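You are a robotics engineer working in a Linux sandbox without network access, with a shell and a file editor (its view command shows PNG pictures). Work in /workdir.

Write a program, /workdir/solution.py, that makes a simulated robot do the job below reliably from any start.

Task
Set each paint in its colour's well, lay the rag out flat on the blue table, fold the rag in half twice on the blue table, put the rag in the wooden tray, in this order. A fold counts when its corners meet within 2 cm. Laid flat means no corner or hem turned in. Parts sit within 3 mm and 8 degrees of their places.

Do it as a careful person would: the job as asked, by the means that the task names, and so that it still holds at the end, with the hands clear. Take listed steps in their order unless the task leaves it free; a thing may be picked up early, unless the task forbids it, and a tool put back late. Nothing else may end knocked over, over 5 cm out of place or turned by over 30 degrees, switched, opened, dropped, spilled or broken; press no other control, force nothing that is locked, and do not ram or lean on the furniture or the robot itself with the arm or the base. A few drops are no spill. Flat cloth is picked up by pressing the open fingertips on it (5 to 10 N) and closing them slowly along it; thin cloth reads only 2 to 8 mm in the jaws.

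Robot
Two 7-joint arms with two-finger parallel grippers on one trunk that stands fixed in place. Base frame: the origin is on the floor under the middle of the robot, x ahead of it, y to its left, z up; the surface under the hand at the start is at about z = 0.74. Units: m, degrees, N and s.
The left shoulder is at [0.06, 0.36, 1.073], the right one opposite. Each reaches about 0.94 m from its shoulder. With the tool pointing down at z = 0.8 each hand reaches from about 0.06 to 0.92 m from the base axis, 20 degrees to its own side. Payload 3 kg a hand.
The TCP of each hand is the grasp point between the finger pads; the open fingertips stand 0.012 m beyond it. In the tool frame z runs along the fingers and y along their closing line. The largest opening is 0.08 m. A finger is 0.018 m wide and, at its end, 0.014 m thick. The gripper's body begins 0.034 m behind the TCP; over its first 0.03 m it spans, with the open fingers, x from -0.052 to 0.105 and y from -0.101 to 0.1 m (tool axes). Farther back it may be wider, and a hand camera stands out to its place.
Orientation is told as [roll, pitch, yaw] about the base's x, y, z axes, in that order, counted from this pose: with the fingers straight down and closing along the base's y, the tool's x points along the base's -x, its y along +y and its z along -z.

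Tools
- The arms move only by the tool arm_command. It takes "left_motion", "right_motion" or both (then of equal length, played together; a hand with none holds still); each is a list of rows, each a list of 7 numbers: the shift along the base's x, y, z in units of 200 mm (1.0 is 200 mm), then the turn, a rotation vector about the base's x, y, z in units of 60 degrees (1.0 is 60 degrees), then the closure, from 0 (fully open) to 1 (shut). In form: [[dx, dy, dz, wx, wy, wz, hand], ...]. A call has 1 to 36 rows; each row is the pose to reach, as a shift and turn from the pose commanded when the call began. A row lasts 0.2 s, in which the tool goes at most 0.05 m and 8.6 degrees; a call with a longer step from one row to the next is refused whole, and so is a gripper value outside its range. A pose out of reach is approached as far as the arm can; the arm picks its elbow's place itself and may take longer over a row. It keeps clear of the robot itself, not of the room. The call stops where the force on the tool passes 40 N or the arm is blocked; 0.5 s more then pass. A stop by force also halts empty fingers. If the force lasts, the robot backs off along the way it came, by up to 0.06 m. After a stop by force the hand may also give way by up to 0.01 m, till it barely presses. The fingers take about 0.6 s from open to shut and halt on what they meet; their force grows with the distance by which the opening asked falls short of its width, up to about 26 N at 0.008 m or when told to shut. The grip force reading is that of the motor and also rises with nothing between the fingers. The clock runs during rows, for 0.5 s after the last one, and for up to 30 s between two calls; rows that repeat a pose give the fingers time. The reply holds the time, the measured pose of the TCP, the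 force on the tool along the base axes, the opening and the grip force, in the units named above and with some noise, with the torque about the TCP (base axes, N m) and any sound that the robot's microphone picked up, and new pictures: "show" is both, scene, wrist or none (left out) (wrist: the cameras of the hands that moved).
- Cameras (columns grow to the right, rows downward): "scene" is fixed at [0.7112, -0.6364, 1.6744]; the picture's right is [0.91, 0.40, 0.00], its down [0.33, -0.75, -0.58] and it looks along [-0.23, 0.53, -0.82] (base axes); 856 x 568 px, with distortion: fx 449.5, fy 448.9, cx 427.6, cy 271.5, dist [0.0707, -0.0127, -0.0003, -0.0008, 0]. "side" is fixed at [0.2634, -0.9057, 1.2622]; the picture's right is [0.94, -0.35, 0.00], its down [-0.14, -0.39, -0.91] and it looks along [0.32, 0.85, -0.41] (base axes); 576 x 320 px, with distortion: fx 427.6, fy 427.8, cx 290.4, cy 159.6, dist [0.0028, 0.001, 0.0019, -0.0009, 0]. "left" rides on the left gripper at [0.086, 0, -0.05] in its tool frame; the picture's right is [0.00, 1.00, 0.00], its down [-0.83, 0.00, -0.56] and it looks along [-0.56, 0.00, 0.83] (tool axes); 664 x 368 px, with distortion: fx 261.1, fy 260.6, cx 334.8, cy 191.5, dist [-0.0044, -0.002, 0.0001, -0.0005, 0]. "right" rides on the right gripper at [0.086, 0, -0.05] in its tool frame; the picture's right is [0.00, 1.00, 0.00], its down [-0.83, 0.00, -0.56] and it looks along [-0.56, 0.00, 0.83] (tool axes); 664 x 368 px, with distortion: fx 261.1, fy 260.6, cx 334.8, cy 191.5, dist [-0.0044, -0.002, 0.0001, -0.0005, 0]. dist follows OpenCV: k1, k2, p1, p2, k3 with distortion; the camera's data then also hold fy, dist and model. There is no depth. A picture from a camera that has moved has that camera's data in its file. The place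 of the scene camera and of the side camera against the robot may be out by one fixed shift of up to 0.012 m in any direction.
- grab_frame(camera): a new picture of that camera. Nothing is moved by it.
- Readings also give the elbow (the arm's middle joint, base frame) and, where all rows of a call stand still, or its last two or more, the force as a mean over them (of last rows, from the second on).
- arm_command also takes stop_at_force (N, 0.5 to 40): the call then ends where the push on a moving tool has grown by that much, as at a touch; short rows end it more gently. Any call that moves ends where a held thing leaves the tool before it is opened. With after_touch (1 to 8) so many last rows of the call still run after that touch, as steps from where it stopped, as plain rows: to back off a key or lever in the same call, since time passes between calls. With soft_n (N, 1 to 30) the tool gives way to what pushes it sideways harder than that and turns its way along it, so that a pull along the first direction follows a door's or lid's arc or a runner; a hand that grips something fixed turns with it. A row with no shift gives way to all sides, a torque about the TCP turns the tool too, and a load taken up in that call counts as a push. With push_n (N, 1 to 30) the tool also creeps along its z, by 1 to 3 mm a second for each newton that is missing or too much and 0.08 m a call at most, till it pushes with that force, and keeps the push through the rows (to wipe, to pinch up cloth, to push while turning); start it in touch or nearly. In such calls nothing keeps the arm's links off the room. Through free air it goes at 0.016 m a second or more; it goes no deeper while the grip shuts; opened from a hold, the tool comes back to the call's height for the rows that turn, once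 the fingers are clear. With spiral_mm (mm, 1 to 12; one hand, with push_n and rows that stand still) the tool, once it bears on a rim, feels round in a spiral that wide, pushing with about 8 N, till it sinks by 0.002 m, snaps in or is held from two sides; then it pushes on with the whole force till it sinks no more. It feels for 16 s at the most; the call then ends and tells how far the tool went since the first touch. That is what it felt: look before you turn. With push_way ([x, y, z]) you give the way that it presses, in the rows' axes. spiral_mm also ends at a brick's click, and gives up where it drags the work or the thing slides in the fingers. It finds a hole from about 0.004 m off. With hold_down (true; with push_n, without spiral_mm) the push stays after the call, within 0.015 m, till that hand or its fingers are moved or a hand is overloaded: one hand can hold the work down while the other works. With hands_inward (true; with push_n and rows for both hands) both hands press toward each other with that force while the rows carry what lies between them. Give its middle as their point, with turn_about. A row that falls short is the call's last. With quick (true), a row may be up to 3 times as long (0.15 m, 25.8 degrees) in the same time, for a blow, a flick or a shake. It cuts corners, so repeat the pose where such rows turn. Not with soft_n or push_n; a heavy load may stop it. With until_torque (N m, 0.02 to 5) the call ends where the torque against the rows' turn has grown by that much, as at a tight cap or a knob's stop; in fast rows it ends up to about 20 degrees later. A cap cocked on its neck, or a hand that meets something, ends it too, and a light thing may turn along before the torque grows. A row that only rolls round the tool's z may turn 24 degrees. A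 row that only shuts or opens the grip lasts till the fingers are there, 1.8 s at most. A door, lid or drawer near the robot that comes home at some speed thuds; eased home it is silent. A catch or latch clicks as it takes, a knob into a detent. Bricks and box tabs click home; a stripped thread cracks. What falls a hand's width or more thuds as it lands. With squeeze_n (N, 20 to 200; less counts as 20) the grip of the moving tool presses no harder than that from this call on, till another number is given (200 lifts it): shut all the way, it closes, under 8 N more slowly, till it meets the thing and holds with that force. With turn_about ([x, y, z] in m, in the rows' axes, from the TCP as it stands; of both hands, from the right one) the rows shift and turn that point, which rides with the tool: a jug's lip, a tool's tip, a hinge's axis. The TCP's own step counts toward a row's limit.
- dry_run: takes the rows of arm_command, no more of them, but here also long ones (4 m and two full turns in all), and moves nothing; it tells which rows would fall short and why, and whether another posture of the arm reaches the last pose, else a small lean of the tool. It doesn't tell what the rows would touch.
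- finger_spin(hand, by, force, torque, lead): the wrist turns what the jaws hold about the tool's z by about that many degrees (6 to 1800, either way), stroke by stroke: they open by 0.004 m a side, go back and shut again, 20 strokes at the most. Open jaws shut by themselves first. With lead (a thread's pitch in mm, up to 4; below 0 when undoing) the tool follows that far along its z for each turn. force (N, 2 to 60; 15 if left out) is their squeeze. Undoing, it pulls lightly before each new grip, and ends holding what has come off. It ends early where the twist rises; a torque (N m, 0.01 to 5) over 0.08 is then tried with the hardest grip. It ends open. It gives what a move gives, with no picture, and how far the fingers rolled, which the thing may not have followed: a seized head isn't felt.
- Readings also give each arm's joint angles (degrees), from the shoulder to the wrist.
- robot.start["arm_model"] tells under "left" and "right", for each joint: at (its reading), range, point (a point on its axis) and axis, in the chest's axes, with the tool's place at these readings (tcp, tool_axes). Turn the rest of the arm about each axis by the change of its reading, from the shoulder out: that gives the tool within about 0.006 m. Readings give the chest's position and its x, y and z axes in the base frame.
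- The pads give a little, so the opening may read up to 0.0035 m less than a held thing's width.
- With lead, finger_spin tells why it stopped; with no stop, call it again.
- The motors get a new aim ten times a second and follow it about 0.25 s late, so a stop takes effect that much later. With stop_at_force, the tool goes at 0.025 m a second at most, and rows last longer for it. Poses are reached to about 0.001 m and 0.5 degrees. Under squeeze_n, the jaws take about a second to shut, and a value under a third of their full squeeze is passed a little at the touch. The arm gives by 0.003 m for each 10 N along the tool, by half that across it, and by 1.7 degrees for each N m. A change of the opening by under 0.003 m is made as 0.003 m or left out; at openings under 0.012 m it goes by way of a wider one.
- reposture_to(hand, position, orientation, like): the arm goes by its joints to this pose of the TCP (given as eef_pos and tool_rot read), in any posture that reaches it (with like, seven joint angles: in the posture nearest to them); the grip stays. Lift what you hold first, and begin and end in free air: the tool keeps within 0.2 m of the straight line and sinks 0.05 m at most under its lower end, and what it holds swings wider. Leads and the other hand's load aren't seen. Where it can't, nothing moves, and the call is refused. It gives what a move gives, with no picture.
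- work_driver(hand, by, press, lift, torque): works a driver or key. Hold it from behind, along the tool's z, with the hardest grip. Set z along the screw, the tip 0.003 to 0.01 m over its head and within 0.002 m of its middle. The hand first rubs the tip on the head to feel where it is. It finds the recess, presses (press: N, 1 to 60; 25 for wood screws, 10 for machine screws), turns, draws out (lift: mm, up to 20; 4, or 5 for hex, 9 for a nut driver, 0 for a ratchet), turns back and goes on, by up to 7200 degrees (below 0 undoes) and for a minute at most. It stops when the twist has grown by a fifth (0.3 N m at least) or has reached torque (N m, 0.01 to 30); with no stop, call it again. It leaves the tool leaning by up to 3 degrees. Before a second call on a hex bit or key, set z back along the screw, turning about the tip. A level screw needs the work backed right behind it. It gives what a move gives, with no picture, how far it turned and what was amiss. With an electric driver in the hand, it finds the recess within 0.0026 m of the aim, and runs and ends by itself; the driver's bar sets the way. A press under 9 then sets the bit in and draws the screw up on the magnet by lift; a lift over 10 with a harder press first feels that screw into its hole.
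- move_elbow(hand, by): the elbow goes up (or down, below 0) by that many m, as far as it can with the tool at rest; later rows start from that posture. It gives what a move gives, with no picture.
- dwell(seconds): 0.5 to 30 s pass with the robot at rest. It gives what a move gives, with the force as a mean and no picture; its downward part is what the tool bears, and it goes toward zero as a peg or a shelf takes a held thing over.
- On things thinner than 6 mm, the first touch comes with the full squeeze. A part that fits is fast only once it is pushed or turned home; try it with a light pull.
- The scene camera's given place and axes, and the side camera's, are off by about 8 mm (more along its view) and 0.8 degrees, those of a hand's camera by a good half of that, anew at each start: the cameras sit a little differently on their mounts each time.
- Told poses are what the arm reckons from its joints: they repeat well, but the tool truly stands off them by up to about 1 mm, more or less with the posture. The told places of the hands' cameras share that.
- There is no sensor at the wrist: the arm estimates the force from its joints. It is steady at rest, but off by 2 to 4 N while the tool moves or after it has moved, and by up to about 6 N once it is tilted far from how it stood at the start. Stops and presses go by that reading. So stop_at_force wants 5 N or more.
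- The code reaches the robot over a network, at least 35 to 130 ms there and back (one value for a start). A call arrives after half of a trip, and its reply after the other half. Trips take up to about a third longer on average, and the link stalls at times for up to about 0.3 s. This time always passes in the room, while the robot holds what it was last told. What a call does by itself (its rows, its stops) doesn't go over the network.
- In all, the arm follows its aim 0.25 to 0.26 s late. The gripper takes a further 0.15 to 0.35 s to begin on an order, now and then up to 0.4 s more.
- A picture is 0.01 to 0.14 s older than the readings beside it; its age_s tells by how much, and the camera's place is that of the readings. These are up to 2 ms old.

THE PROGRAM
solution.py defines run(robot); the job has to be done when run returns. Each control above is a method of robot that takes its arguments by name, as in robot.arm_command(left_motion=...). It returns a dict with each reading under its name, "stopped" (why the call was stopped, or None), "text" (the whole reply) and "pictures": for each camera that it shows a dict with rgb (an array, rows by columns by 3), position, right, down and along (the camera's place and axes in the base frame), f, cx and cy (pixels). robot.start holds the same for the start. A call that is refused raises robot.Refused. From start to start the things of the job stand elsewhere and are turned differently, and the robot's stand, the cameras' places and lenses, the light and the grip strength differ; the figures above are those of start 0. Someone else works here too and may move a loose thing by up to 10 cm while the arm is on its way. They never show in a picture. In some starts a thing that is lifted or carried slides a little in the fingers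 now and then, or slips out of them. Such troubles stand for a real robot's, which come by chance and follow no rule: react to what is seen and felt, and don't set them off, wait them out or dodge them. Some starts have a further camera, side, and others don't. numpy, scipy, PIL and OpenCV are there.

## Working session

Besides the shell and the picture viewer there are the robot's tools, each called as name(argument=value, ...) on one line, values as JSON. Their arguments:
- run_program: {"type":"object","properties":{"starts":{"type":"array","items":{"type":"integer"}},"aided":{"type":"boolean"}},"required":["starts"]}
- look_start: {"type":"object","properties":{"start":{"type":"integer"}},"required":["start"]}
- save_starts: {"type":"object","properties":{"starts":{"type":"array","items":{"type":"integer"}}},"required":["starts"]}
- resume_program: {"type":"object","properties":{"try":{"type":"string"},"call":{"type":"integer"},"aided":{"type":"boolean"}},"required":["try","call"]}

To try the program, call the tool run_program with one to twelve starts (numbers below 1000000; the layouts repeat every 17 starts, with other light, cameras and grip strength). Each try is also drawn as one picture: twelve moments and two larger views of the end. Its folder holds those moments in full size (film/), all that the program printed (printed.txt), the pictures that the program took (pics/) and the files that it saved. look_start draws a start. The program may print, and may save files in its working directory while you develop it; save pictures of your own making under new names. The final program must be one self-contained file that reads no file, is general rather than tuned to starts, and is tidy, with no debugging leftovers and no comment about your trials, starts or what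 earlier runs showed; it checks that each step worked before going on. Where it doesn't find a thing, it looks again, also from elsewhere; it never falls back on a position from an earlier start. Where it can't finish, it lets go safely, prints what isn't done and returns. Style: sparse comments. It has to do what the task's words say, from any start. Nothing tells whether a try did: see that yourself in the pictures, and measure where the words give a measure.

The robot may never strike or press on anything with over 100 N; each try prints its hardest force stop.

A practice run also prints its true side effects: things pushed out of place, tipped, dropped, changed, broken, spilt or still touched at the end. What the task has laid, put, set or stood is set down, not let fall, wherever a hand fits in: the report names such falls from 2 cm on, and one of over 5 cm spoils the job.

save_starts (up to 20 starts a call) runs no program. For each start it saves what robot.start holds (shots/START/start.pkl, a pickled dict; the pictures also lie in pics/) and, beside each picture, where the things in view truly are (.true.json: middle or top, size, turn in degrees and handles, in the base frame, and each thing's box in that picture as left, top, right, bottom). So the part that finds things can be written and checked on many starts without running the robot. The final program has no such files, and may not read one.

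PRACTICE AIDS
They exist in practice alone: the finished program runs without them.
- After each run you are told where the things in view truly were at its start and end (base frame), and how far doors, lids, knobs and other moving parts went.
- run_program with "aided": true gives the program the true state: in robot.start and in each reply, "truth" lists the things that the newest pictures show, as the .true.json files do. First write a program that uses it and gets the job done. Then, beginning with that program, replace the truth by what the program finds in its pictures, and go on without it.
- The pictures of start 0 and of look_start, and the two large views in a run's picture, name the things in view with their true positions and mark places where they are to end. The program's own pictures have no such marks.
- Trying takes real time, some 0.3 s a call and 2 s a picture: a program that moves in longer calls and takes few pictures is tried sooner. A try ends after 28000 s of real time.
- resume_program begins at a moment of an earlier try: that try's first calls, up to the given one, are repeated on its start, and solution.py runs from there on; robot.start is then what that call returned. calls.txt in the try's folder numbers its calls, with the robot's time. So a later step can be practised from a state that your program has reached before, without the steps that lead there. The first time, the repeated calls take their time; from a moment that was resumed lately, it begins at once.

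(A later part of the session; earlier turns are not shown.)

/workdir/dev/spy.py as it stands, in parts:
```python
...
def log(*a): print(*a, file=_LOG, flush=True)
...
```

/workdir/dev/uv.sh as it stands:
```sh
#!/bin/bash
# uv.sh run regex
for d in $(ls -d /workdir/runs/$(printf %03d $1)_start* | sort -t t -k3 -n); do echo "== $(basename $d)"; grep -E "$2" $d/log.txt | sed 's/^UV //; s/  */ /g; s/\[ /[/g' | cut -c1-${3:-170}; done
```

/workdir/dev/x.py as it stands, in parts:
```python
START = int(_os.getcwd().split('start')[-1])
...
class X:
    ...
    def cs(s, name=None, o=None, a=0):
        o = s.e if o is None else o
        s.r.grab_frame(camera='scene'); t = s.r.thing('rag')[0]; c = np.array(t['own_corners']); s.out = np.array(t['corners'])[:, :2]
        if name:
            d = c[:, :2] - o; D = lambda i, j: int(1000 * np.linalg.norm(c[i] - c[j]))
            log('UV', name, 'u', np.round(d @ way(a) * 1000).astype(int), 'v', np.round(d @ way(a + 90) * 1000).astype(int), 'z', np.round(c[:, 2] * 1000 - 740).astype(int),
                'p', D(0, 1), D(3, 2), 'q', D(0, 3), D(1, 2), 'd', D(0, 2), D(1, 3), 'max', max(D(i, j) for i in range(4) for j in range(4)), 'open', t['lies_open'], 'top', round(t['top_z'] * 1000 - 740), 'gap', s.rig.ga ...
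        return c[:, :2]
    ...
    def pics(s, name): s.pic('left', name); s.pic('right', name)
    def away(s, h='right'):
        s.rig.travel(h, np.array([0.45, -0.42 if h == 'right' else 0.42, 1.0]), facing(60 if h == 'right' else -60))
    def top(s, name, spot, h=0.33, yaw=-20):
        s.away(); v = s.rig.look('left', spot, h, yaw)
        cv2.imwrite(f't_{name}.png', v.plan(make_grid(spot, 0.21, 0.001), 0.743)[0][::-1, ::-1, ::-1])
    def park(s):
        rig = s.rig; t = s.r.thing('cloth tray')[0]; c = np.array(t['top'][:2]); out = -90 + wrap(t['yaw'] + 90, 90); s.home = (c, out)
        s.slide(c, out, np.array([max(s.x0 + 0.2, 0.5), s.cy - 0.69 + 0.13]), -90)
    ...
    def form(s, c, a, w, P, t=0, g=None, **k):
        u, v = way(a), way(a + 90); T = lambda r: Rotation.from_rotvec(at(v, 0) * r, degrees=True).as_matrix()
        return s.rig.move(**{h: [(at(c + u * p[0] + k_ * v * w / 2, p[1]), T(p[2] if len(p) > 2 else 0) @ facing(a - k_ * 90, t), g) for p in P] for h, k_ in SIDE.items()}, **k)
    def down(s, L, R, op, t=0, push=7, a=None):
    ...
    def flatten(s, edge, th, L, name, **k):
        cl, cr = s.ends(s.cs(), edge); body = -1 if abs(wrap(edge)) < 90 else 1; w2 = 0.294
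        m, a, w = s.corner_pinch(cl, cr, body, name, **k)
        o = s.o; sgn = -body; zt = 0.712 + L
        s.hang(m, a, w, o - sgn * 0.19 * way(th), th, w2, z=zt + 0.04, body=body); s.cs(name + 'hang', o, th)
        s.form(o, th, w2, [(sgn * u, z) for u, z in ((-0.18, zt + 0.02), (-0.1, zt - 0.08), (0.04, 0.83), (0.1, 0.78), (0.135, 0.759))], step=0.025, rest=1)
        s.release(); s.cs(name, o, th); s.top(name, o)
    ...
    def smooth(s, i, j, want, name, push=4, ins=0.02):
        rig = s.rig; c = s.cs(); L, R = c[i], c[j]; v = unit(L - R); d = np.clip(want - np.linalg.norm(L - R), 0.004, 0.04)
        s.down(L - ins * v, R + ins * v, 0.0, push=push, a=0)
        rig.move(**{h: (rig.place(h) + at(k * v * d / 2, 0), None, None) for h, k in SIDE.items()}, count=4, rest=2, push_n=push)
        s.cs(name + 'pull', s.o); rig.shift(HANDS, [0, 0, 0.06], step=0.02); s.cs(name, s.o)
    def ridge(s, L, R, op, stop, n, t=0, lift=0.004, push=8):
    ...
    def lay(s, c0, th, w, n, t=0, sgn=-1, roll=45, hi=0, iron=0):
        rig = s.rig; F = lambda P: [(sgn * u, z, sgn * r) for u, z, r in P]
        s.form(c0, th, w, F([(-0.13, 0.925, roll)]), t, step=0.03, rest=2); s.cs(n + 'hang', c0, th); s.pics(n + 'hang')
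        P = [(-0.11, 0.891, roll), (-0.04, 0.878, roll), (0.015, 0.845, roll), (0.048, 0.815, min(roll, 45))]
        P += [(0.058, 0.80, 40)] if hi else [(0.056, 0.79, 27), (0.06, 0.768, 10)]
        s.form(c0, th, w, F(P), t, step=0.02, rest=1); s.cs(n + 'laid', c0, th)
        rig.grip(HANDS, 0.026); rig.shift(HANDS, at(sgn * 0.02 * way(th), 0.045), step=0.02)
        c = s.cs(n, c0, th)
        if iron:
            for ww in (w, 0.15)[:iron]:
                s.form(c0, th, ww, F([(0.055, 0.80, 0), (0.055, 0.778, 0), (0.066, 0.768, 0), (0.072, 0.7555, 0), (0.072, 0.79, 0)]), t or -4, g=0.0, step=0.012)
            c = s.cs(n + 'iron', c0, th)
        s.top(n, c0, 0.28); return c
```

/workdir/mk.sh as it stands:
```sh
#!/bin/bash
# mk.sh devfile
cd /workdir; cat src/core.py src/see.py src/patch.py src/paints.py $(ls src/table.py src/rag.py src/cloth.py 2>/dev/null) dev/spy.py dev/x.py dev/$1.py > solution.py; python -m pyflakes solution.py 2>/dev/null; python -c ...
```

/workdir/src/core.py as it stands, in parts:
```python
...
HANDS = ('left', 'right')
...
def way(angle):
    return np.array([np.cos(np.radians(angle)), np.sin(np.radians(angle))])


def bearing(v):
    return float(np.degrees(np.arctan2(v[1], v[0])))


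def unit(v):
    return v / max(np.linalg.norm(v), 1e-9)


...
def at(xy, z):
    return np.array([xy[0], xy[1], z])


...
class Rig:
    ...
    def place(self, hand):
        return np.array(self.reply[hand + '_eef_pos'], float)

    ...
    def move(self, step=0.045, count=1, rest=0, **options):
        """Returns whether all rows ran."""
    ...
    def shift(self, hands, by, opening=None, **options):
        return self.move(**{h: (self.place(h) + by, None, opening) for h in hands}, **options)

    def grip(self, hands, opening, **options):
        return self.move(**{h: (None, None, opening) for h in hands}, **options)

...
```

```bash
cd /workdir; dev/uv.sh 41 'UV (F1shut|F1hang|F1laid|F1|F1iron|F2gath|F2shut|F2hang|F2) |VAR|STOP.*block|TEXT.*reach' 140 | sed -E 's/ p [0-9]+ [0-9]+//; s/ d [0-9]+ [0-9]+//; s/open [0-9.]+ //' | grep -v elbow
```

```text
== 041_start6
 TEXT left hand out of reach, approached as far as the arm can: row 1
 TEXT right hand out of reach, approached as far as the arm can: row 1
 TEXT left hand out of reach, approached as far as the arm can: row 1
 TEXT right hand out of reach, approached as far as the arm can: row 1
 TEXT left hand out of reach, approached as far as the arm can: row 1
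 TEXT right hand out of reach, approached as far as the arm can: row 1
VAR 0.068 0 0
 TEXT left hand out of reach, approached as far as the arm can: row 1
 TEXT right hand out of reach, approached as far as the arm can: row 1
F1shut u [-132 -126 128 139] v [163 -159 -164 151] z [1 4 1 1] q 270 254 max 417 top 19 gap 0.0045 0.0045
F1hang u [147 141 150 143] v [158 -157 -165 147] z [33 47 52 49] q 20 12 max 324 top 188 gap 0.0026 0.0042
F1laid u [69 54 55 71] v [156 -163 -165 146] z [3 1 2 1] q 10 3 max 322 top 33 gap 0.0026 0.0042
F1 u [69 54 55 71] v [156 -163 -165 146] z [3 1 2 1] q 10 3 max 322 top 21 gap 0.0256 0.0262
VAR 0.06 0.034 0.007 -0.14747916871754074 -0.0012161402020215114
 TEXT left hand out of reach, approached as far as the arm can: row 1
 TEXT right hand out of reach, approached as far as the arm can: row 1
F2gath u [-148 144 147 -138] v [71 71 72 74] z [3 1 2 1] q 10 3 max 295 top 24 gap 0.0336 0.0339
F2shut u [-144 143 145 -135] v [72 67 69 74] z [1 1 2 1] q 9 3 max 289 top 27 gap 0.0042 0.0029
F2hang u [145 152 160 146] v [72 58 67 70] z [28 29 40 37] q 9 16 max 19 top 187 gap 0.0038 0.0029
 TEXT left hand out of reach, approached as far as the arm can: row 5 (row 5: joint 6 at its end (1 is at the shoulder); short by 0.017 m an
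F2 u [123 125 126 107] v [76 62 71 76] z [1 2 6 5] q 16 9 max 23 top 72 gap 0.0259 0.0259
== 041_start23
 TEXT left hand out of reach, approached as far as the arm can: row 1
 TEXT right hand out of reach, approached as far as the arm can: row 1
 TEXT left hand out of reach, approached as far as the arm can: row 1
 TEXT right hand out of reach, approached as far as the arm can: row 1
 TEXT left hand out of reach, approached as far as the arm can: row 1
 TEXT right hand out of reach, approached as far as the arm can: row 1
VAR 0.058 0 2
 TEXT left hand out of reach, approached as far as the arm can: row 1
 TEXT right hand out of reach, approached as far as the arm can: row 1
F1shut u [-140 -143 142 137] v [162 -158 -160 156] z [1 4 1 1] q 276 284 max 426 top 20 gap 0.0025 0.0025
F1hang u [129 122 149 138] v [162 -156 -163 149] z [31 31 42 45] q 20 30 max 326 top 187 gap 0.0025 0.0025
F1laid u [76 78 72 74] v [162 -157 -161 153] z [4 1 2 4] q 9 7 max 323 top 30 gap 0.0024 0.0025
F1 u [76 78 72 74] v [162 -157 -161 153] z [4 1 2 4] q 9 7 max 323 top 17 gap 0.0264 0.0265
F1iron u [75 78 70 70] v [163 -157 -159 152] z [5 1 3 4] q 11 8 max 321 top 17 gap 0.0 0.0
VAR 0.06 0.034 0.007 -0.15558412372604158 -0.003196217350069217
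 TEXT left hand out of reach, approached as far as the arm can: row 1
 TEXT right hand out of reach, approached as far as the arm can: row 1
F2gath u [-147 146 148 -138] v [80 78 72 72] z [4 1 2 4] q 12 6 max 295 top 21 gap 0.0335 0.0339
F2shut u [-144 142 144 -136] v [82 73 66 73] z [4 1 2 4] q 12 7 max 288 top 27 gap 0.0034 0.0022
F2hang u [137 156 166 139] v [78 58 63 69] z [27 26 40 37] q 13 17 max 35 top 186 gap 0.0033 0.0022
 TEXT left hand out of reach, approached as far as the arm can: row 4 (row 4: joint 6 at its end (1 is at the shoulder); short by 0.004 m an
F2 u [143 143 146 121] v [78 61 64 76] z [1 2 2 3] q 22 4 max 27 top 60 gap 0.0263 0.0262
== 041_start40
 TEXT left hand out of reach, approached as far as the arm can: row 1
 TEXT right hand out of reach, approached as far as the arm can: row 1
 TEXT left hand out of reach, approached as far as the arm can: row 1
 TEXT right hand out of reach, approached as far as the arm can: row 1
 TEXT left hand out of reach, approached as far as the arm can: row 1
 TEXT right hand out of reach, approached as far as the arm can: row 1
VAR 0.068 1 0
 TEXT left hand out of reach, approached as far as the arm can: row 1
 TEXT right hand out of reach, approached as far as the arm can: row 1
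F1shut u [-124 -128 127 138] v [165 -157 -164 153] z [1 4 1 1] q 262 255 max 414 top 25 gap 0.0031 0.0042
F1hang u [146 140 149 148] v [163 -156 -175 141] z [50 45 54 22] q 35 23 max 338 top 188 gap 0.0031 0.0042
F1laid u [36 50 54 93] v [165 -153 -177 137] z [7 1 1 1] q 63 23 max 342 top 63 gap 0.0031 0.0042
F1 u [34 50 54 90] v [163 -155 -179 136] z [6 1 1 1] q 61 24 max 342 top 20 gap 0.026 0.026
VAR 0.06 0.034 0.007 -0.14938833894344494 -0.015397652020506945
 TEXT left hand out of reach, approached as far as the arm can: row 1
 TEXT right hand out of reach, approached as far as the arm can: row 1
F2gath u [-156 136 158 -131] v [51 74 81 108] z [6 1 1 1] q 62 23 max 315 top 24 gap 0.0335 0.0333
F2shut u [-154 124 144 -105] v [47 80 91 112] z [6 1 1 1] q 81 23 max 301 top 32 gap 0.0039 0.0036
F2hang u [154 167 171 165] v [52 76 95 73] z [22 57 46 52] q 38 22 max 52 top 190 gap 0.0034 0.0034
 TEXT left hand out of reach, approached as far as the arm can: row 6 (row 6: joint 6 at its end (1 is at the shoulder); short by 0.013 m an
F2 u [119 118 140 92] v [41 62 95 84] z [1 1 1 1] q 50 39 max 57 top 55 gap 0.0265 0.0255
== 041_start57
 TEXT left hand out of reach, approached as far as the arm can: row 1
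 TEXT right hand out of reach, approached as far as the arm can: row 1
 TEXT left hand out of reach, approached as far as the arm can: row 1
 TEXT right hand out of reach, approached as far as the arm can: row 1
 TEXT left hand out of reach, approached as far as the arm can: row 1
 TEXT right hand out of reach, approached as far as the arm can: row 1
VAR 0.058 0 0
 TEXT left hand out of reach, approached as far as the arm can: row 1
 TEXT right hand out of reach, approached as far as the arm can: row 1
F1shut u [-140 -143 141 138] v [161 -158 -162 157] z [1 4 1 1] q 278 284 max 428 top 19 gap 0.0025 0.0025
F1hang u [138 126 149 141] v [162 -154 -163 153] z [32 30 42 45] q 15 27 max 325 top 187 gap 0.0025 0.0025
F1laid u [76 78 73 73] v [162 -156 -162 155] z [6 1 2 5] q 7 8 max 323 top 30 gap 0.0025 0.0025
F1 u [76 78 73 73] v [162 -156 -162 155] z [6 1 2 5] q 7 8 max 323 top 17 gap 0.0264 0.0264
VAR 0.06 0.034 0.007 -0.15558242142479461 -0.0021354727911089594
 TEXT left hand out of reach, approached as far as the arm can: row 1
 TEXT right hand out of reach, approached as far as the arm can: row 1
F2gath u [-149 146 151 -141] v [79 76 71 72] z [6 1 2 5] q 11 7 max 299 top 25 gap 0.0341 0.0325
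F2shut u [-140 143 145 -138] v [86 75 70 78] z [6 1 2 5] q 9 5 max 286 top 28 gap 0.0031 0.0019
F2hang u [141 168 173 143] v [86 59 65 78] z [29 27 40 35] q 10 15 max 39 top 186 gap 0.0028 0.0019
 TEXT left hand out of reach, approached as far as the arm can: row 4 (row 4: joint 6 at its end (1 is at the shoulder); short by 0.009 m an
F2 u [131 151 179 112] v [85 59 58 80] z [1 1 5 1] q 19 28 max 70 top 32 gap 0.026 0.026
== 041_start74
 TEXT left hand out of reach, approached as far as the arm can: row 1
 TEXT right hand out of reach, approached as far as the arm can: row 1
 TEXT left hand out of reach, approached as far as the arm can: row 1
 TEXT right hand out of reach, approached as far as the arm can: row 1
 TEXT left hand out of reach, approached as far as the arm can: row 1
 TEXT right hand out of reach, approached as far as the arm can: row 1
VAR 0.068 0 2
 TEXT left hand out of reach, approached as far as the arm can: row 1
 TEXT right hand out of reach, approached as far as the arm can: row 1
F1shut u [-124 -128 128 131] v [163 -158 -162 158] z [1 4 1 1] q 254 255 max 411 top 24 gap 0.0046 0.0044
F1hang u [139 129 138 132] v [162 -156 -172 147] z [48 47 53 29] q 25 19 max 333 top 189 gap 0.0026 0.0044
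F1laid u [43 47 54 83] v [162 -155 -171 145] z [5 1 1 1] q 43 17 max 333 top 32 gap 0.0026 0.0042
F1 u [43 47 54 82] v [162 -155 -171 146] z [6 1 1 1] q 42 17 max 333 top 19 gap 0.0257 0.0262
F1iron u [42 33 45 74] v [158 -163 -177 142] z [6 1 1 1] q 36 19 max 334 top 16 gap 0.0 0.0
VAR 0.052 0.026 0.004 -0.15390154085535618 -0.011736294484170219
 TEXT left hand out of reach, approached as far as the arm can: row 1
 TEXT right hand out of reach, approached as far as the arm can: row 1
F2gath u [-152 141 154 -138] v [67 75 89 97] z [5 1 1 1] q 33 19 max 306 top 18 gap 0.026 0.0262
F2shut u [-148 139 147 -130] v [69 69 85 99] z [5 1 1 1] q 34 17 max 295 top 36 gap 0.0108 0.0031
F2hang u [142 163 154 148] v [-42 -43 74 66] z [1 1 30 36] q 113 120 max 120 top 190 gap 0.0075 0.0029
 TEXT left hand out of reach, approached as far as the arm can: row 5 (row 5: joint 6 at its end (1 is at the shoulder); short by 0.018 m an
F2 u [136 156 101 99] v [-55 -44 79 89] z [1 1 1 2] q 148 134 max 148 top 60 gap 0.0255 0.026
== 041_start91
 TEXT left hand out of reach, approached as far as the arm can: row 1
 TEXT right hand out of reach, approached as far as the arm can: row 1
 TEXT left hand out of reach, approached as far as the arm can: row 1
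 TEXT right hand out of reach, approached as far as the arm can: row 1
 TEXT left hand out of reach, approached as far as the arm can: row 1
 TEXT right hand out of reach, approached as far as the arm can: row 1
VAR 0.058 1 0
 TEXT left hand out of reach, approached as far as the arm can: row 1
 TEXT right hand out of reach, approached as far as the arm can: row 1
F1shut u [-140 -144 141 141] v [162 -158 -161 158] z [1 4 1 6] q 281 285 max 428 top 18 gap 0.0026 0.0026
F1hang u [139 125 148 158] v [164 -155 -163 155] z [32 27 39 39] q 22 27 max 326 top 186 gap 0.0026 0.0024
F1laid u [74 79 76 77] v [163 -157 -162 155] z [1 1 2 9] q 12 6 max 325 top 61 gap 0.0026 0.0024
F1 u [73 78 75 76] v [163 -156 -161 156] z [1 1 2 9] q 11 6 max 324 top 16 gap 0.0255 0.0264
VAR 0.052 0.026 0.004 -0.15861472473342528 -0.0002001185212653423
 TEXT left hand out of reach, approached as far as the arm can: row 1
 TEXT right hand out of reach, approached as far as the arm can: row 1
F2gath u [-149 146 150 -140] v [78 83 80 78] z [1 1 2 9] q 11 5 max 299 top 23 gap 0.026 0.0243
F2shut u [-152 145 143 -142] v [76 83 86 77] z [1 1 2 9] q 12 3 max 297 top 27 gap 0.0024 0.0
F2hang u [11 163 164 162] v [202 -12 109 82] z [1 1 54 39] q 196 132 max 262 top 188 gap 0.0026 0.0
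 TEXT left hand out of reach, approached as far as the arm can: row 5 (row 5: joint 6 at its end (1 is at the shoulder); short by 0.007 m an
F2 u [7 162 128 135] v [203 -12 102 74] z [1 1 1 1] q 181 118 max 265 top 52 gap 0.0255 0.026
== 041_start108
 TEXT left hand out of reach, approached as far as the arm can: row 1
 TEXT right hand out of reach, approached as far as the arm can: row 1
 TEXT left hand out of reach, approached as far as the arm can: row 1
 TEXT right hand out of reach, approached as far as the arm can: row 1
 TEXT left hand out of reach, approached as far as the arm can: row 1
 TEXT right hand out of reach, approached as far as the arm can: row 1
VAR 0.068 0 0
 TEXT left hand out of reach, approached as far as the arm can: row 1
 TEXT right hand out of reach, approached as far as the arm can: row 1
F1shut u [-124 -128 127 131] v [163 -158 -163 157] z [1 4 1 1] q 254 254 max 411 top 25 gap 0.0031 0.004
F1hang u [148 136 144 134] v [162 -155 -172 146] z [50 45 52 29] q 29 19 max 333 top 188 gap 0.0031 0.0038
F1laid u [23 52 58 83] v [170 -151 -171 146] z [5 1 1 1] q 64 21 max 342 top 34 gap 0.0031 0.0038
F1 u [23 52 59 81] v [170 -151 -172 147] z [6 1 1 1] q 62 22 max 343 top 19 gap 0.0259 0.0257
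VAR 0.052 0.026 0.004 -0.14886815737876974 -0.01614122776950629
 TEXT left hand out of reach, approached as far as the arm can: row 1
 TEXT right hand out of reach, approached as far as the arm can: row 1
F2gath u [-155 138 159 -132] v [54 73 82 109] z [6 1 1 1] q 59 22 max 315 top 22 gap 0.0256 0.0261
F2shut u [-157 121 141 -127] v [46 83 95 107] z [6 1 1 1] q 68 22 max 301 top 27 gap 0.0032 0.0088
F2hang u [147 159 167 167] v [39 69 81 83] z [14 52 44 41] q 55 16 max 55 top 194 gap 0.0032 0.0031
 TEXT left hand out of reach, approached as far as the arm can: row 6 (row 6: joint 6 at its end (1 is at the shoulder); short by 0.017 m an
F2 u [162 131 146 125] v [31 67 80 89] z [1 1 1 2] q 68 19 max 68 top 32 gap 0.0263 0.0259
== 041_start125
 TEXT left hand out of reach, approached as far as the arm can: row 1
 TEXT right hand out of reach, approached as far as the arm can: row 1
 TEXT left hand out of reach, approached as far as the arm can: row 1
 TEXT right hand out of reach, approached as far as the arm can: row 1
 TEXT left hand out of reach, approached as far as the arm can: row 1
 TEXT right hand out of reach, approached as far as the arm can: row 1
VAR 0.058 0 2
 TEXT left hand out of reach, approached as far as the arm can: row 1
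 TEXT right hand out of reach, approached as far as the arm can: row 1
F1shut u [-141 -143 141 139] v [162 -160 -160 160] z [1 4 1 1] q 279 284 max 427 top 19 gap 0.0023 0.0023
F1hang u [139 132 151 147] v [162 -156 -164 154] z [30 30 42 43] q 17 23 max 326 top 187 gap 0.0023 0.0023
F1laid u [78 78 74 76] v [161 -158 -161 156] z [4 1 2 4] q 5 6 max 322 top 30 gap 0.0023 0.0023
F1 u [78 78 74 76] v [161 -158 -162 156] z [4 1 2 5] q 5 6 max 323 top 17 gap 0.0261 0.0265
F1iron u [78 78 71 72] v [161 -158 -161 156] z [4 1 2 5] q 8 7 max 321 top 17 gap 0.0 0.0
VAR 0.052 0.026 0.004 -0.15591704525163372 -0.0031819805153394075
 TEXT left hand out of reach, approached as far as the arm can: row 1
 TEXT right hand out of reach, approached as far as the arm can: row 1
F2gath u [-146 147 149 -141] v [79 78 72 73] z [4 1 3 5] q 8 7 max 294 top 23 gap 0.0257 0.0257
F2shut u [-151 143 145 -143] v [70 74 67 62] z [4 1 3 4] q 11 8 max 296 top 24 gap 0.0031 0.0113
F2hang u [129 139 152 136] v [69 65 68 62] z [17 34 48 35] q 20 19 max 38 top 190 gap 0.0023 0.0105
 TEXT left hand out of reach, approached as far as the arm can: row 4 (row 4: joint 6 at its end (1 is at the shoulder); short by 0.004 m an
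 TEXT right hand out of reach, approached as far as the arm can: row 4 (row 4: joint 6 at its end (1 is at the shoulder); short by 0.004 m a
F2 u [134 152 155 103] v [68 52 57 58] z [1 15 20 1] q 32 7 max 55 top 68 gap 0.0265 0.0257
== 041_start142
 TEXT left hand out of reach, approached as far as the arm can: row 1
 TEXT right hand out of reach, approached as far as the arm can: row 1
 TEXT left hand out of reach, approached as far as the arm can: row 1
 TEXT right hand out of reach, approached as far as the arm can: row 1
 TEXT left hand out of reach, approached as far as the arm can: row 1
 TEXT right hand out of reach, approached as far as the arm can: row 1
VAR 0.068 1 0
 TEXT left hand out of reach, approached as far as the arm can: row 1
 TEXT right hand out of reach, approached as far as the arm can: row 1
F1shut u [-126 -127 127 135] v [162 -159 -165 156] z [1 4 1 5] q 261 254 max 413 top 23 gap 0.0051 0.0044
F1hang u [148 127 134 144] v [162 -153 -173 144] z [49 46 53 23] q 32 22 max 335 top 188 gap 0.0027 0.0044
F1laid u [40 49 58 92] v [163 -154 -177 141] z [7 1 1 4] q 56 24 max 339 top 63 gap 0.0027 0.0044
F1 u [37 50 58 89] v [161 -156 -178 140] z [7 1 1 4] q 55 23 max 339 top 16 gap 0.0258 0.0262
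VAR 0.052 0.024 0 -0.14919842726822252 -0.015149989069503211
 TEXT left hand out of reach, approached as far as the arm can: row 1
 TEXT right hand out of reach, approached as far as the arm can: row 1
F2gath u [-151 133 154 -128] v [58 75 87 107] z [7 1 1 5] q 54 24 max 306 top 20 gap 0.015 0.0241
F2shut u [-154 131 152 -129] v [48 74 86 102] z [7 1 1 4] q 60 24 max 308 top 37 gap 0.0116 0.0071
F2hang u [130 151 160 155] v [-34 -34 74 89] z [1 1 34 44] q 132 113 max 132 top 192 gap 0.0109 0.0024
 TEXT left hand out of reach, approached as far as the arm can: row 5 (row 5: joint 6 at its end (1 is at the shoulder); short by 0.01 m and
F2 u [124 148 107 97] v [-19 -35 84 84] z [5 1 9 1] q 106 126 max 129 top 97 gap 0.0258 0.0265
== 041_start159
 TEXT left hand out of reach, approached as far as the arm can: row 1
 TEXT right hand out of reach, approached as far as the arm can: row 1
 TEXT left hand out of reach, approached as far as the arm can: row 1
 TEXT right hand out of reach, approached as far as the arm can: row 1
 TEXT left hand out of reach, approached as far as the arm can: row 1
 TEXT right hand out of reach, approached as far as the arm can: row 1
VAR 0.058 0 0
 TEXT left hand out of reach, approached as far as the arm can: row 1
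 TEXT right hand out of reach, approached as far as the arm can: row 1
F1shut u [-142 -143 142 135] v [162 -157 -156 154] z [1 4 1 6] q 277 285 max 427 top 20 gap 0.0025 0.0025
F1hang u [124 126 151 145] v [164 -154 -161 149] z [31 30 42 42] q 27 29 max 326 top 187 gap 0.0025 0.0025
F1laid u [76 78 74 75] v [164 -155 -160 150] z [7 1 2 10] q 14 7 max 323 top 30 gap 0.0025 0.0025
F1 u [77 78 74 75] v [163 -155 -160 150] z [7 1 2 9] q 13 7 max 323 top 17 gap 0.0265 0.0265
VAR 0.052 0.024 0 -0.15520993847044717 -0.0017677669529663701
 TEXT left hand out of reach, approached as far as the arm can: row 1
 TEXT right hand out of reach, approached as far as the arm can: row 1
F2gath u [-150 143 147 -135] v [75 75 71 74] z [7 1 2 9] q 15 6 max 297 top 21 gap 0.0232 0.0225
F2shut u [-145 138 141 -129] v [67 74 72 69] z [6 1 3 8] q 16 4 max 286 top 23 gap 0.0022 0.004
F2hang u [111 162 158 137] v [-21 6 69 63] z [1 1 43 40] q 96 75 max 109 top 190 gap 0.0022 0.0037
 TEXT left hand out of reach, approached as far as the arm can: row 4 (row 4: joint 6 at its end (1 is at the shoulder); short by 0.008 m an
F2 u [97 170 139 72] v [-27 9 90 67] z [4 1 1 1] q 97 86 max 124 top 58 gap 0.0262 0.0257
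== 041_start176
 TEXT left hand out of reach, approached as far as the arm can: row 1
 TEXT right hand out of reach, approached as far as the arm can: row 1
 TEXT left hand out of reach, approached as far as the arm can: row 1
 TEXT right hand out of reach, approached as far as the arm can: row 1
 TEXT left hand out of reach, approached as far as the arm can: row 1
 TEXT right hand out of reach, approached as far as the arm can: row 1
VAR 0.068 0 2
 TEXT left hand out of reach, approached as far as the arm can: row 1
 TEXT right hand out of reach, approached as far as the arm can: row 1
F1shut u [-124 -126 126 132] v [161 -160 -163 157] z [1 4 1 1] q 255 251 max 409 top 24 gap 0.0028 0.0032
F1hang u [144 138 151 147] v [161 -155 -161 153] z [48 45 55 40] q 12 17 max 322 top 188 gap 0.0028 0.0032
F1laid u [42 52 53 76] v [164 -156 -165 153] z [5 1 2 1] q 35 9 max 328 top 33 gap 0.0028 0.003
F1 u [47 51 52 78] v [165 -154 -163 155] z [6 1 2 1] q 33 9 max 328 top 25 gap 0.0258 0.026
F1iron u [46 52 54 74] v [165 -153 -164 154] z [6 1 1 1] q 29 10 max 328 top 19 gap 0.0 0.0
VAR 0.052 0.024 0 -0.14914699547304908 -0.007540610683280346
 TEXT left hand out of reach, approached as far as the arm can: row 1
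 TEXT right hand out of reach, approached as far as the arm can: row 1
F2gath u [-150 143 151 -140] v [63 73 77 90] z [6 1 1 1] q 28 9 max 301 top 20 gap 0.0237 0.0237
F2shut u [-141 138 144 -115] v [65 73 80 92] z [6 1 1 1] q 37 9 max 285 top 24 gap 0.0037 0.0074
F2hang u [142 161 163 135] v [64 62 66 82] z [34 38 43 49] q 24 6 max 34 top 191 gap 0.0035 0.0039
 TEXT left hand out of reach, approached as far as the arm can: row 6 (row 6: joint 6 at its end (1 is at the shoulder); short by 0.018 m an
F2 u [116 120 134 77] v [58 54 72 94] z [1 1 4 1] q 53 23 max 61 top 65 gap 0.0255 0.0258
== 041_start193
 TEXT left hand out of reach, approached as far as the arm can: row 1
 TEXT right hand out of reach, approached as far as the arm can: row 1
 TEXT left hand out of reach, approached as far as the arm can: row 1
 TEXT right hand out of reach, approached as far as the arm can: row 1
 TEXT left hand out of reach, approached as far as the arm can: row 1
 TEXT right hand out of reach, approached as far as the arm can: row 1
VAR 0.058 1 0
 TEXT left hand out of reach, approached as far as the arm can: row 1
 TEXT right hand out of reach, approached as far as the arm can: row 1
F1shut u [-141 -143 141 139] v [160 -160 -161 160] z [1 4 1 1] q 280 283 max 427 top 20 gap 0.0025 0.0025
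F1hang u [146 143 153 144] v [163 -156 -164 156] z [32 31 43 43] q 12 17 max 326 top 188 gap 0.0025 0.0025
F1laid u [71 75 70 74] v [163 -156 -162 158] z [4 1 2 3] q 6 8 max 324 top 62 gap 0.0025 0.0025
F1 u [69 76 71 72] v [162 -156 -163 157] z [4 1 3 3] q 6 8 max 324 top 16 gap 0.0255 0.0255
VAR 0.052 0.024 0 -0.15738151204954637 -0.0003786243273044224
 TEXT left hand out of reach, approached as far as the arm can: row 1
 TEXT right hand out of reach, approached as far as the arm can: row 1
F2gath u [-145 144 149 -139] v [75 78 74 77] z [5 1 2 4] q 6 6 max 294 top 19 gap 0.0234 0.0225
F2shut u [-149 136 139 -138] v [70 81 79 70] z [5 1 2 4] q 10 4 max 288 top 29 gap 0.0047 0.0057
F2hang u [119 177 155 151] v [-114 -56 65 53] z [4 1 42 34] q 172 129 max 186 top 186 gap 0.0023 0.0023
 TEXT left hand out of reach, approached as far as the arm can: row 5 (row 5: joint 6 at its end (1 is at the shoulder); short by 0.008 m an
F2 u [112 179 118 95] v [-132 -57 70 55] z [4 1 1 1] q 187 140 max 202 top 91 gap 0.0264 0.0263
```

```bash
cd /workdir
cat > dev/uv.sh <<'E'
#!/bin/bash
# uv.sh run regex [starts regex]
for d in $(ls -d /workdir/runs/$(printf %03d $1)_start* | sort -t t -k3 -n | grep -E "start(${3:-.*})\$"); do echo "== ${d##*start} $(grep -h '^VAR' $d/log.txt | sed 's/VAR//' | tr '\n' '|' | cut -c1-80)"; grep -E "^UV ($2) |STOP.*block|TEXT.*reach.*\(row|^TROUBLE" $d/log.txt | sed -E 's/^UV //; s/  */ /g; s/\[ /[/g; s/ p [0-9]+ [0-9]+ q [0-9]+ [0-9]+ d [0-9]+ [0-9]+//; s/open [0-9.]+ //; s/ hand out of reach, approached as far as the arm can://; s/0\.0([0-9]{3})/\1/g' | cut -c1-120; done
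E
python - <<'E'
import cv2,numpy as np
rows=[]
for s in (23,57,125):
    d=f'runs/041_start{s}/'
    rows.append(np.hstack([cv2.resize(cv2.imread(d+f'v_{n}_{h}.png')[210:330,255:415],None,fx=2,fy=2,interpolation=cv2.INTER_CUBIC) for h in 'lr' for n in('F2gath','F2shut')]))
cv2.imwrite('dev/a.png',np.vstack(rows))
E
```

```text
(no output)
```

View /workdir/dev/a.png

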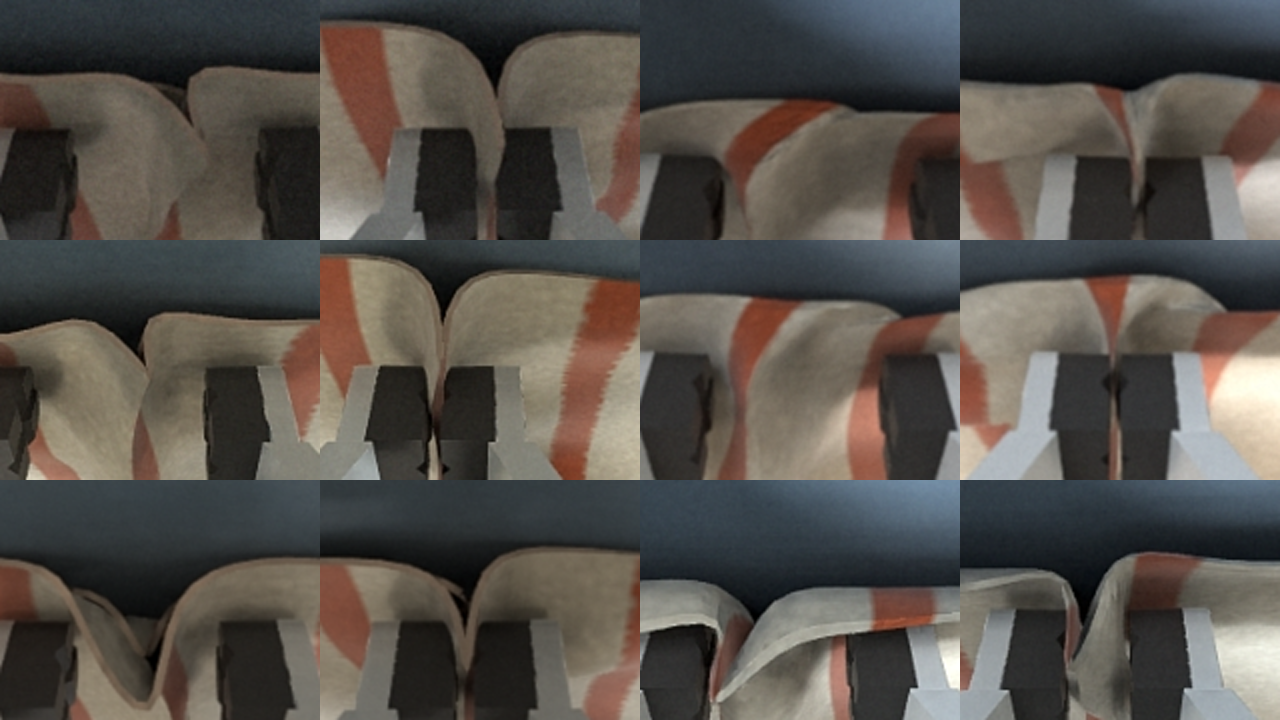

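```bash
cd /workdir && cat >> dev/x.py <<'E'
    def ridge2(s, L, R, stages, n, t=-12, push=8):
        rig = s.rig; m, a, w = s.down(L, R, stages[0][0], t, push); s.cs(n + 'down', m, a)
        for i, (op, stop, lift) in enumerate(stages):
            if i:
                rig.shift(HANDS, [0, 0, 0.012], op, count=3)
                for h in HANDS: rig.move(**{h: (at(rig.place(h), 0.745), None, None)}, stop_at_force=6)
                rig.shift(HANDS, [1e-5, 0, 0], rest=1, push_n=push)
            rig.shift(HANDS, [1e-5, 0, 0], stop, count=max(2, int((op - stop) / 0.007)), push_n=push); s.cs(n + 'gath', m, a); s.pics(n + 'gath')
            if lift is None: continue
            rig.shift(HANDS, [0, 0, lift + 0.005]); rig.grip(HANDS, 0, squeeze_n=26); s.cs(n + 'shut', m, a); s.pics(n + 'shut')
        s.form(m, a, w, [(0, 0.83), (0, 0.935)], t, step=0.025)
        return w
    def press(s, c0, th, w, sgn, t, u=0.068, z=0.745):
        F = lambda P: [(sgn * u, z, 0) for u, z in P]
        s.form(c0, th, w, F([(u - 0.014, 0.805), (u - 0.014, 0.785), (u, 0.772)]), t, g=0.0, step=0.015)
        for h in HANDS: s.rig.move(**{h: (at(s.rig.place(h)[:2] + sgn * 0.004 * way(th), z), None, None)}, stop_at_force=6)
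        s.rig.shift(HANDS, [0, 0, 0.05], step=0.02)
    def strip(s, c):
        i = np.argsort(c @ way(-45)); S = c.mean(0); u = unit(c[i[2:]].sum(0) - c[i[:2]].sum(0)); v = way(bearing(u) + 90)
        W = np.sort((s.out - S) @ v)[:2].mean(); h = min(((c[0] + c[1]) / 2 - S) @ v, ((c[2] + c[3]) / 2 - S) @ v)
        return S + h * v, S + W * v, v
E
cat > dev/q4.py <<'E'

def run(robot):
    x = X(robot); rig = x.rig; k = START // 17 % 12
    x.away('left'); x.park()
    x.flatten(0, 0, 0.32, 'A')
    x.smooth(0, 2, 0.448, 'S1'); x.smooth(3, 1, 0.455, 'S2')
    c = x.cs(); L, R = (c[0] + c[3]) / 2, (c[1] + c[2]) / 2; v = unit(L - R)
    w = x.ridge(L - 0.016 * v, R + 0.016 * v, 0.058, 0.024, 'F1', lift=0.002)
    c0 = x.o + [0, 0.03]; c = x.lay(c0, 45, w, 'F1', roll=25)
    if k // 4 == 1:
        for ww, t in ((w, 0), (0.2, 0), (0.11, -12)): x.press(c0, 45, ww, -1, t)
        c = x.cs('F1iron', c0, 45)
    H, W, v = x.strip(c)
    st = [[(0.06, 0.036, 0.004)], [(0.07, 0.04, 0.004)], [(0.08, 0.036, 0.004)], [(0.06, 0.036, 0.004), (0.072, 0.036, 0.004)]][k % 4]; log('VAR', k // 4, st)
    w = x.ridge2(H - 0.014 * v, W + [0.02, 0.02, 0.03][k // 4] * v, st, 'F2')
    x.lay(x.o, 0, w, 'F2', t=-12, roll=15)
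    x.press(x.o, 0, w, -1, -12); x.cs('F2iron', x.o, 0); x.top('F2iron', x.o, 0.28)
E
sed -i 's/P += \[(0.058, 0.80, 40)\] if hi else \[(0.056, 0.79, 27), (0.06, 0.768, 10)\]/P += [(0.058, 0.80, 40)] if hi else [(0.056, 0.79, min(roll, 27)), (0.06, 0.768 if t == 0 else 0.772, 10)]/' dev/x.py; ./mk.sh q4
```

```text
(no output)
```

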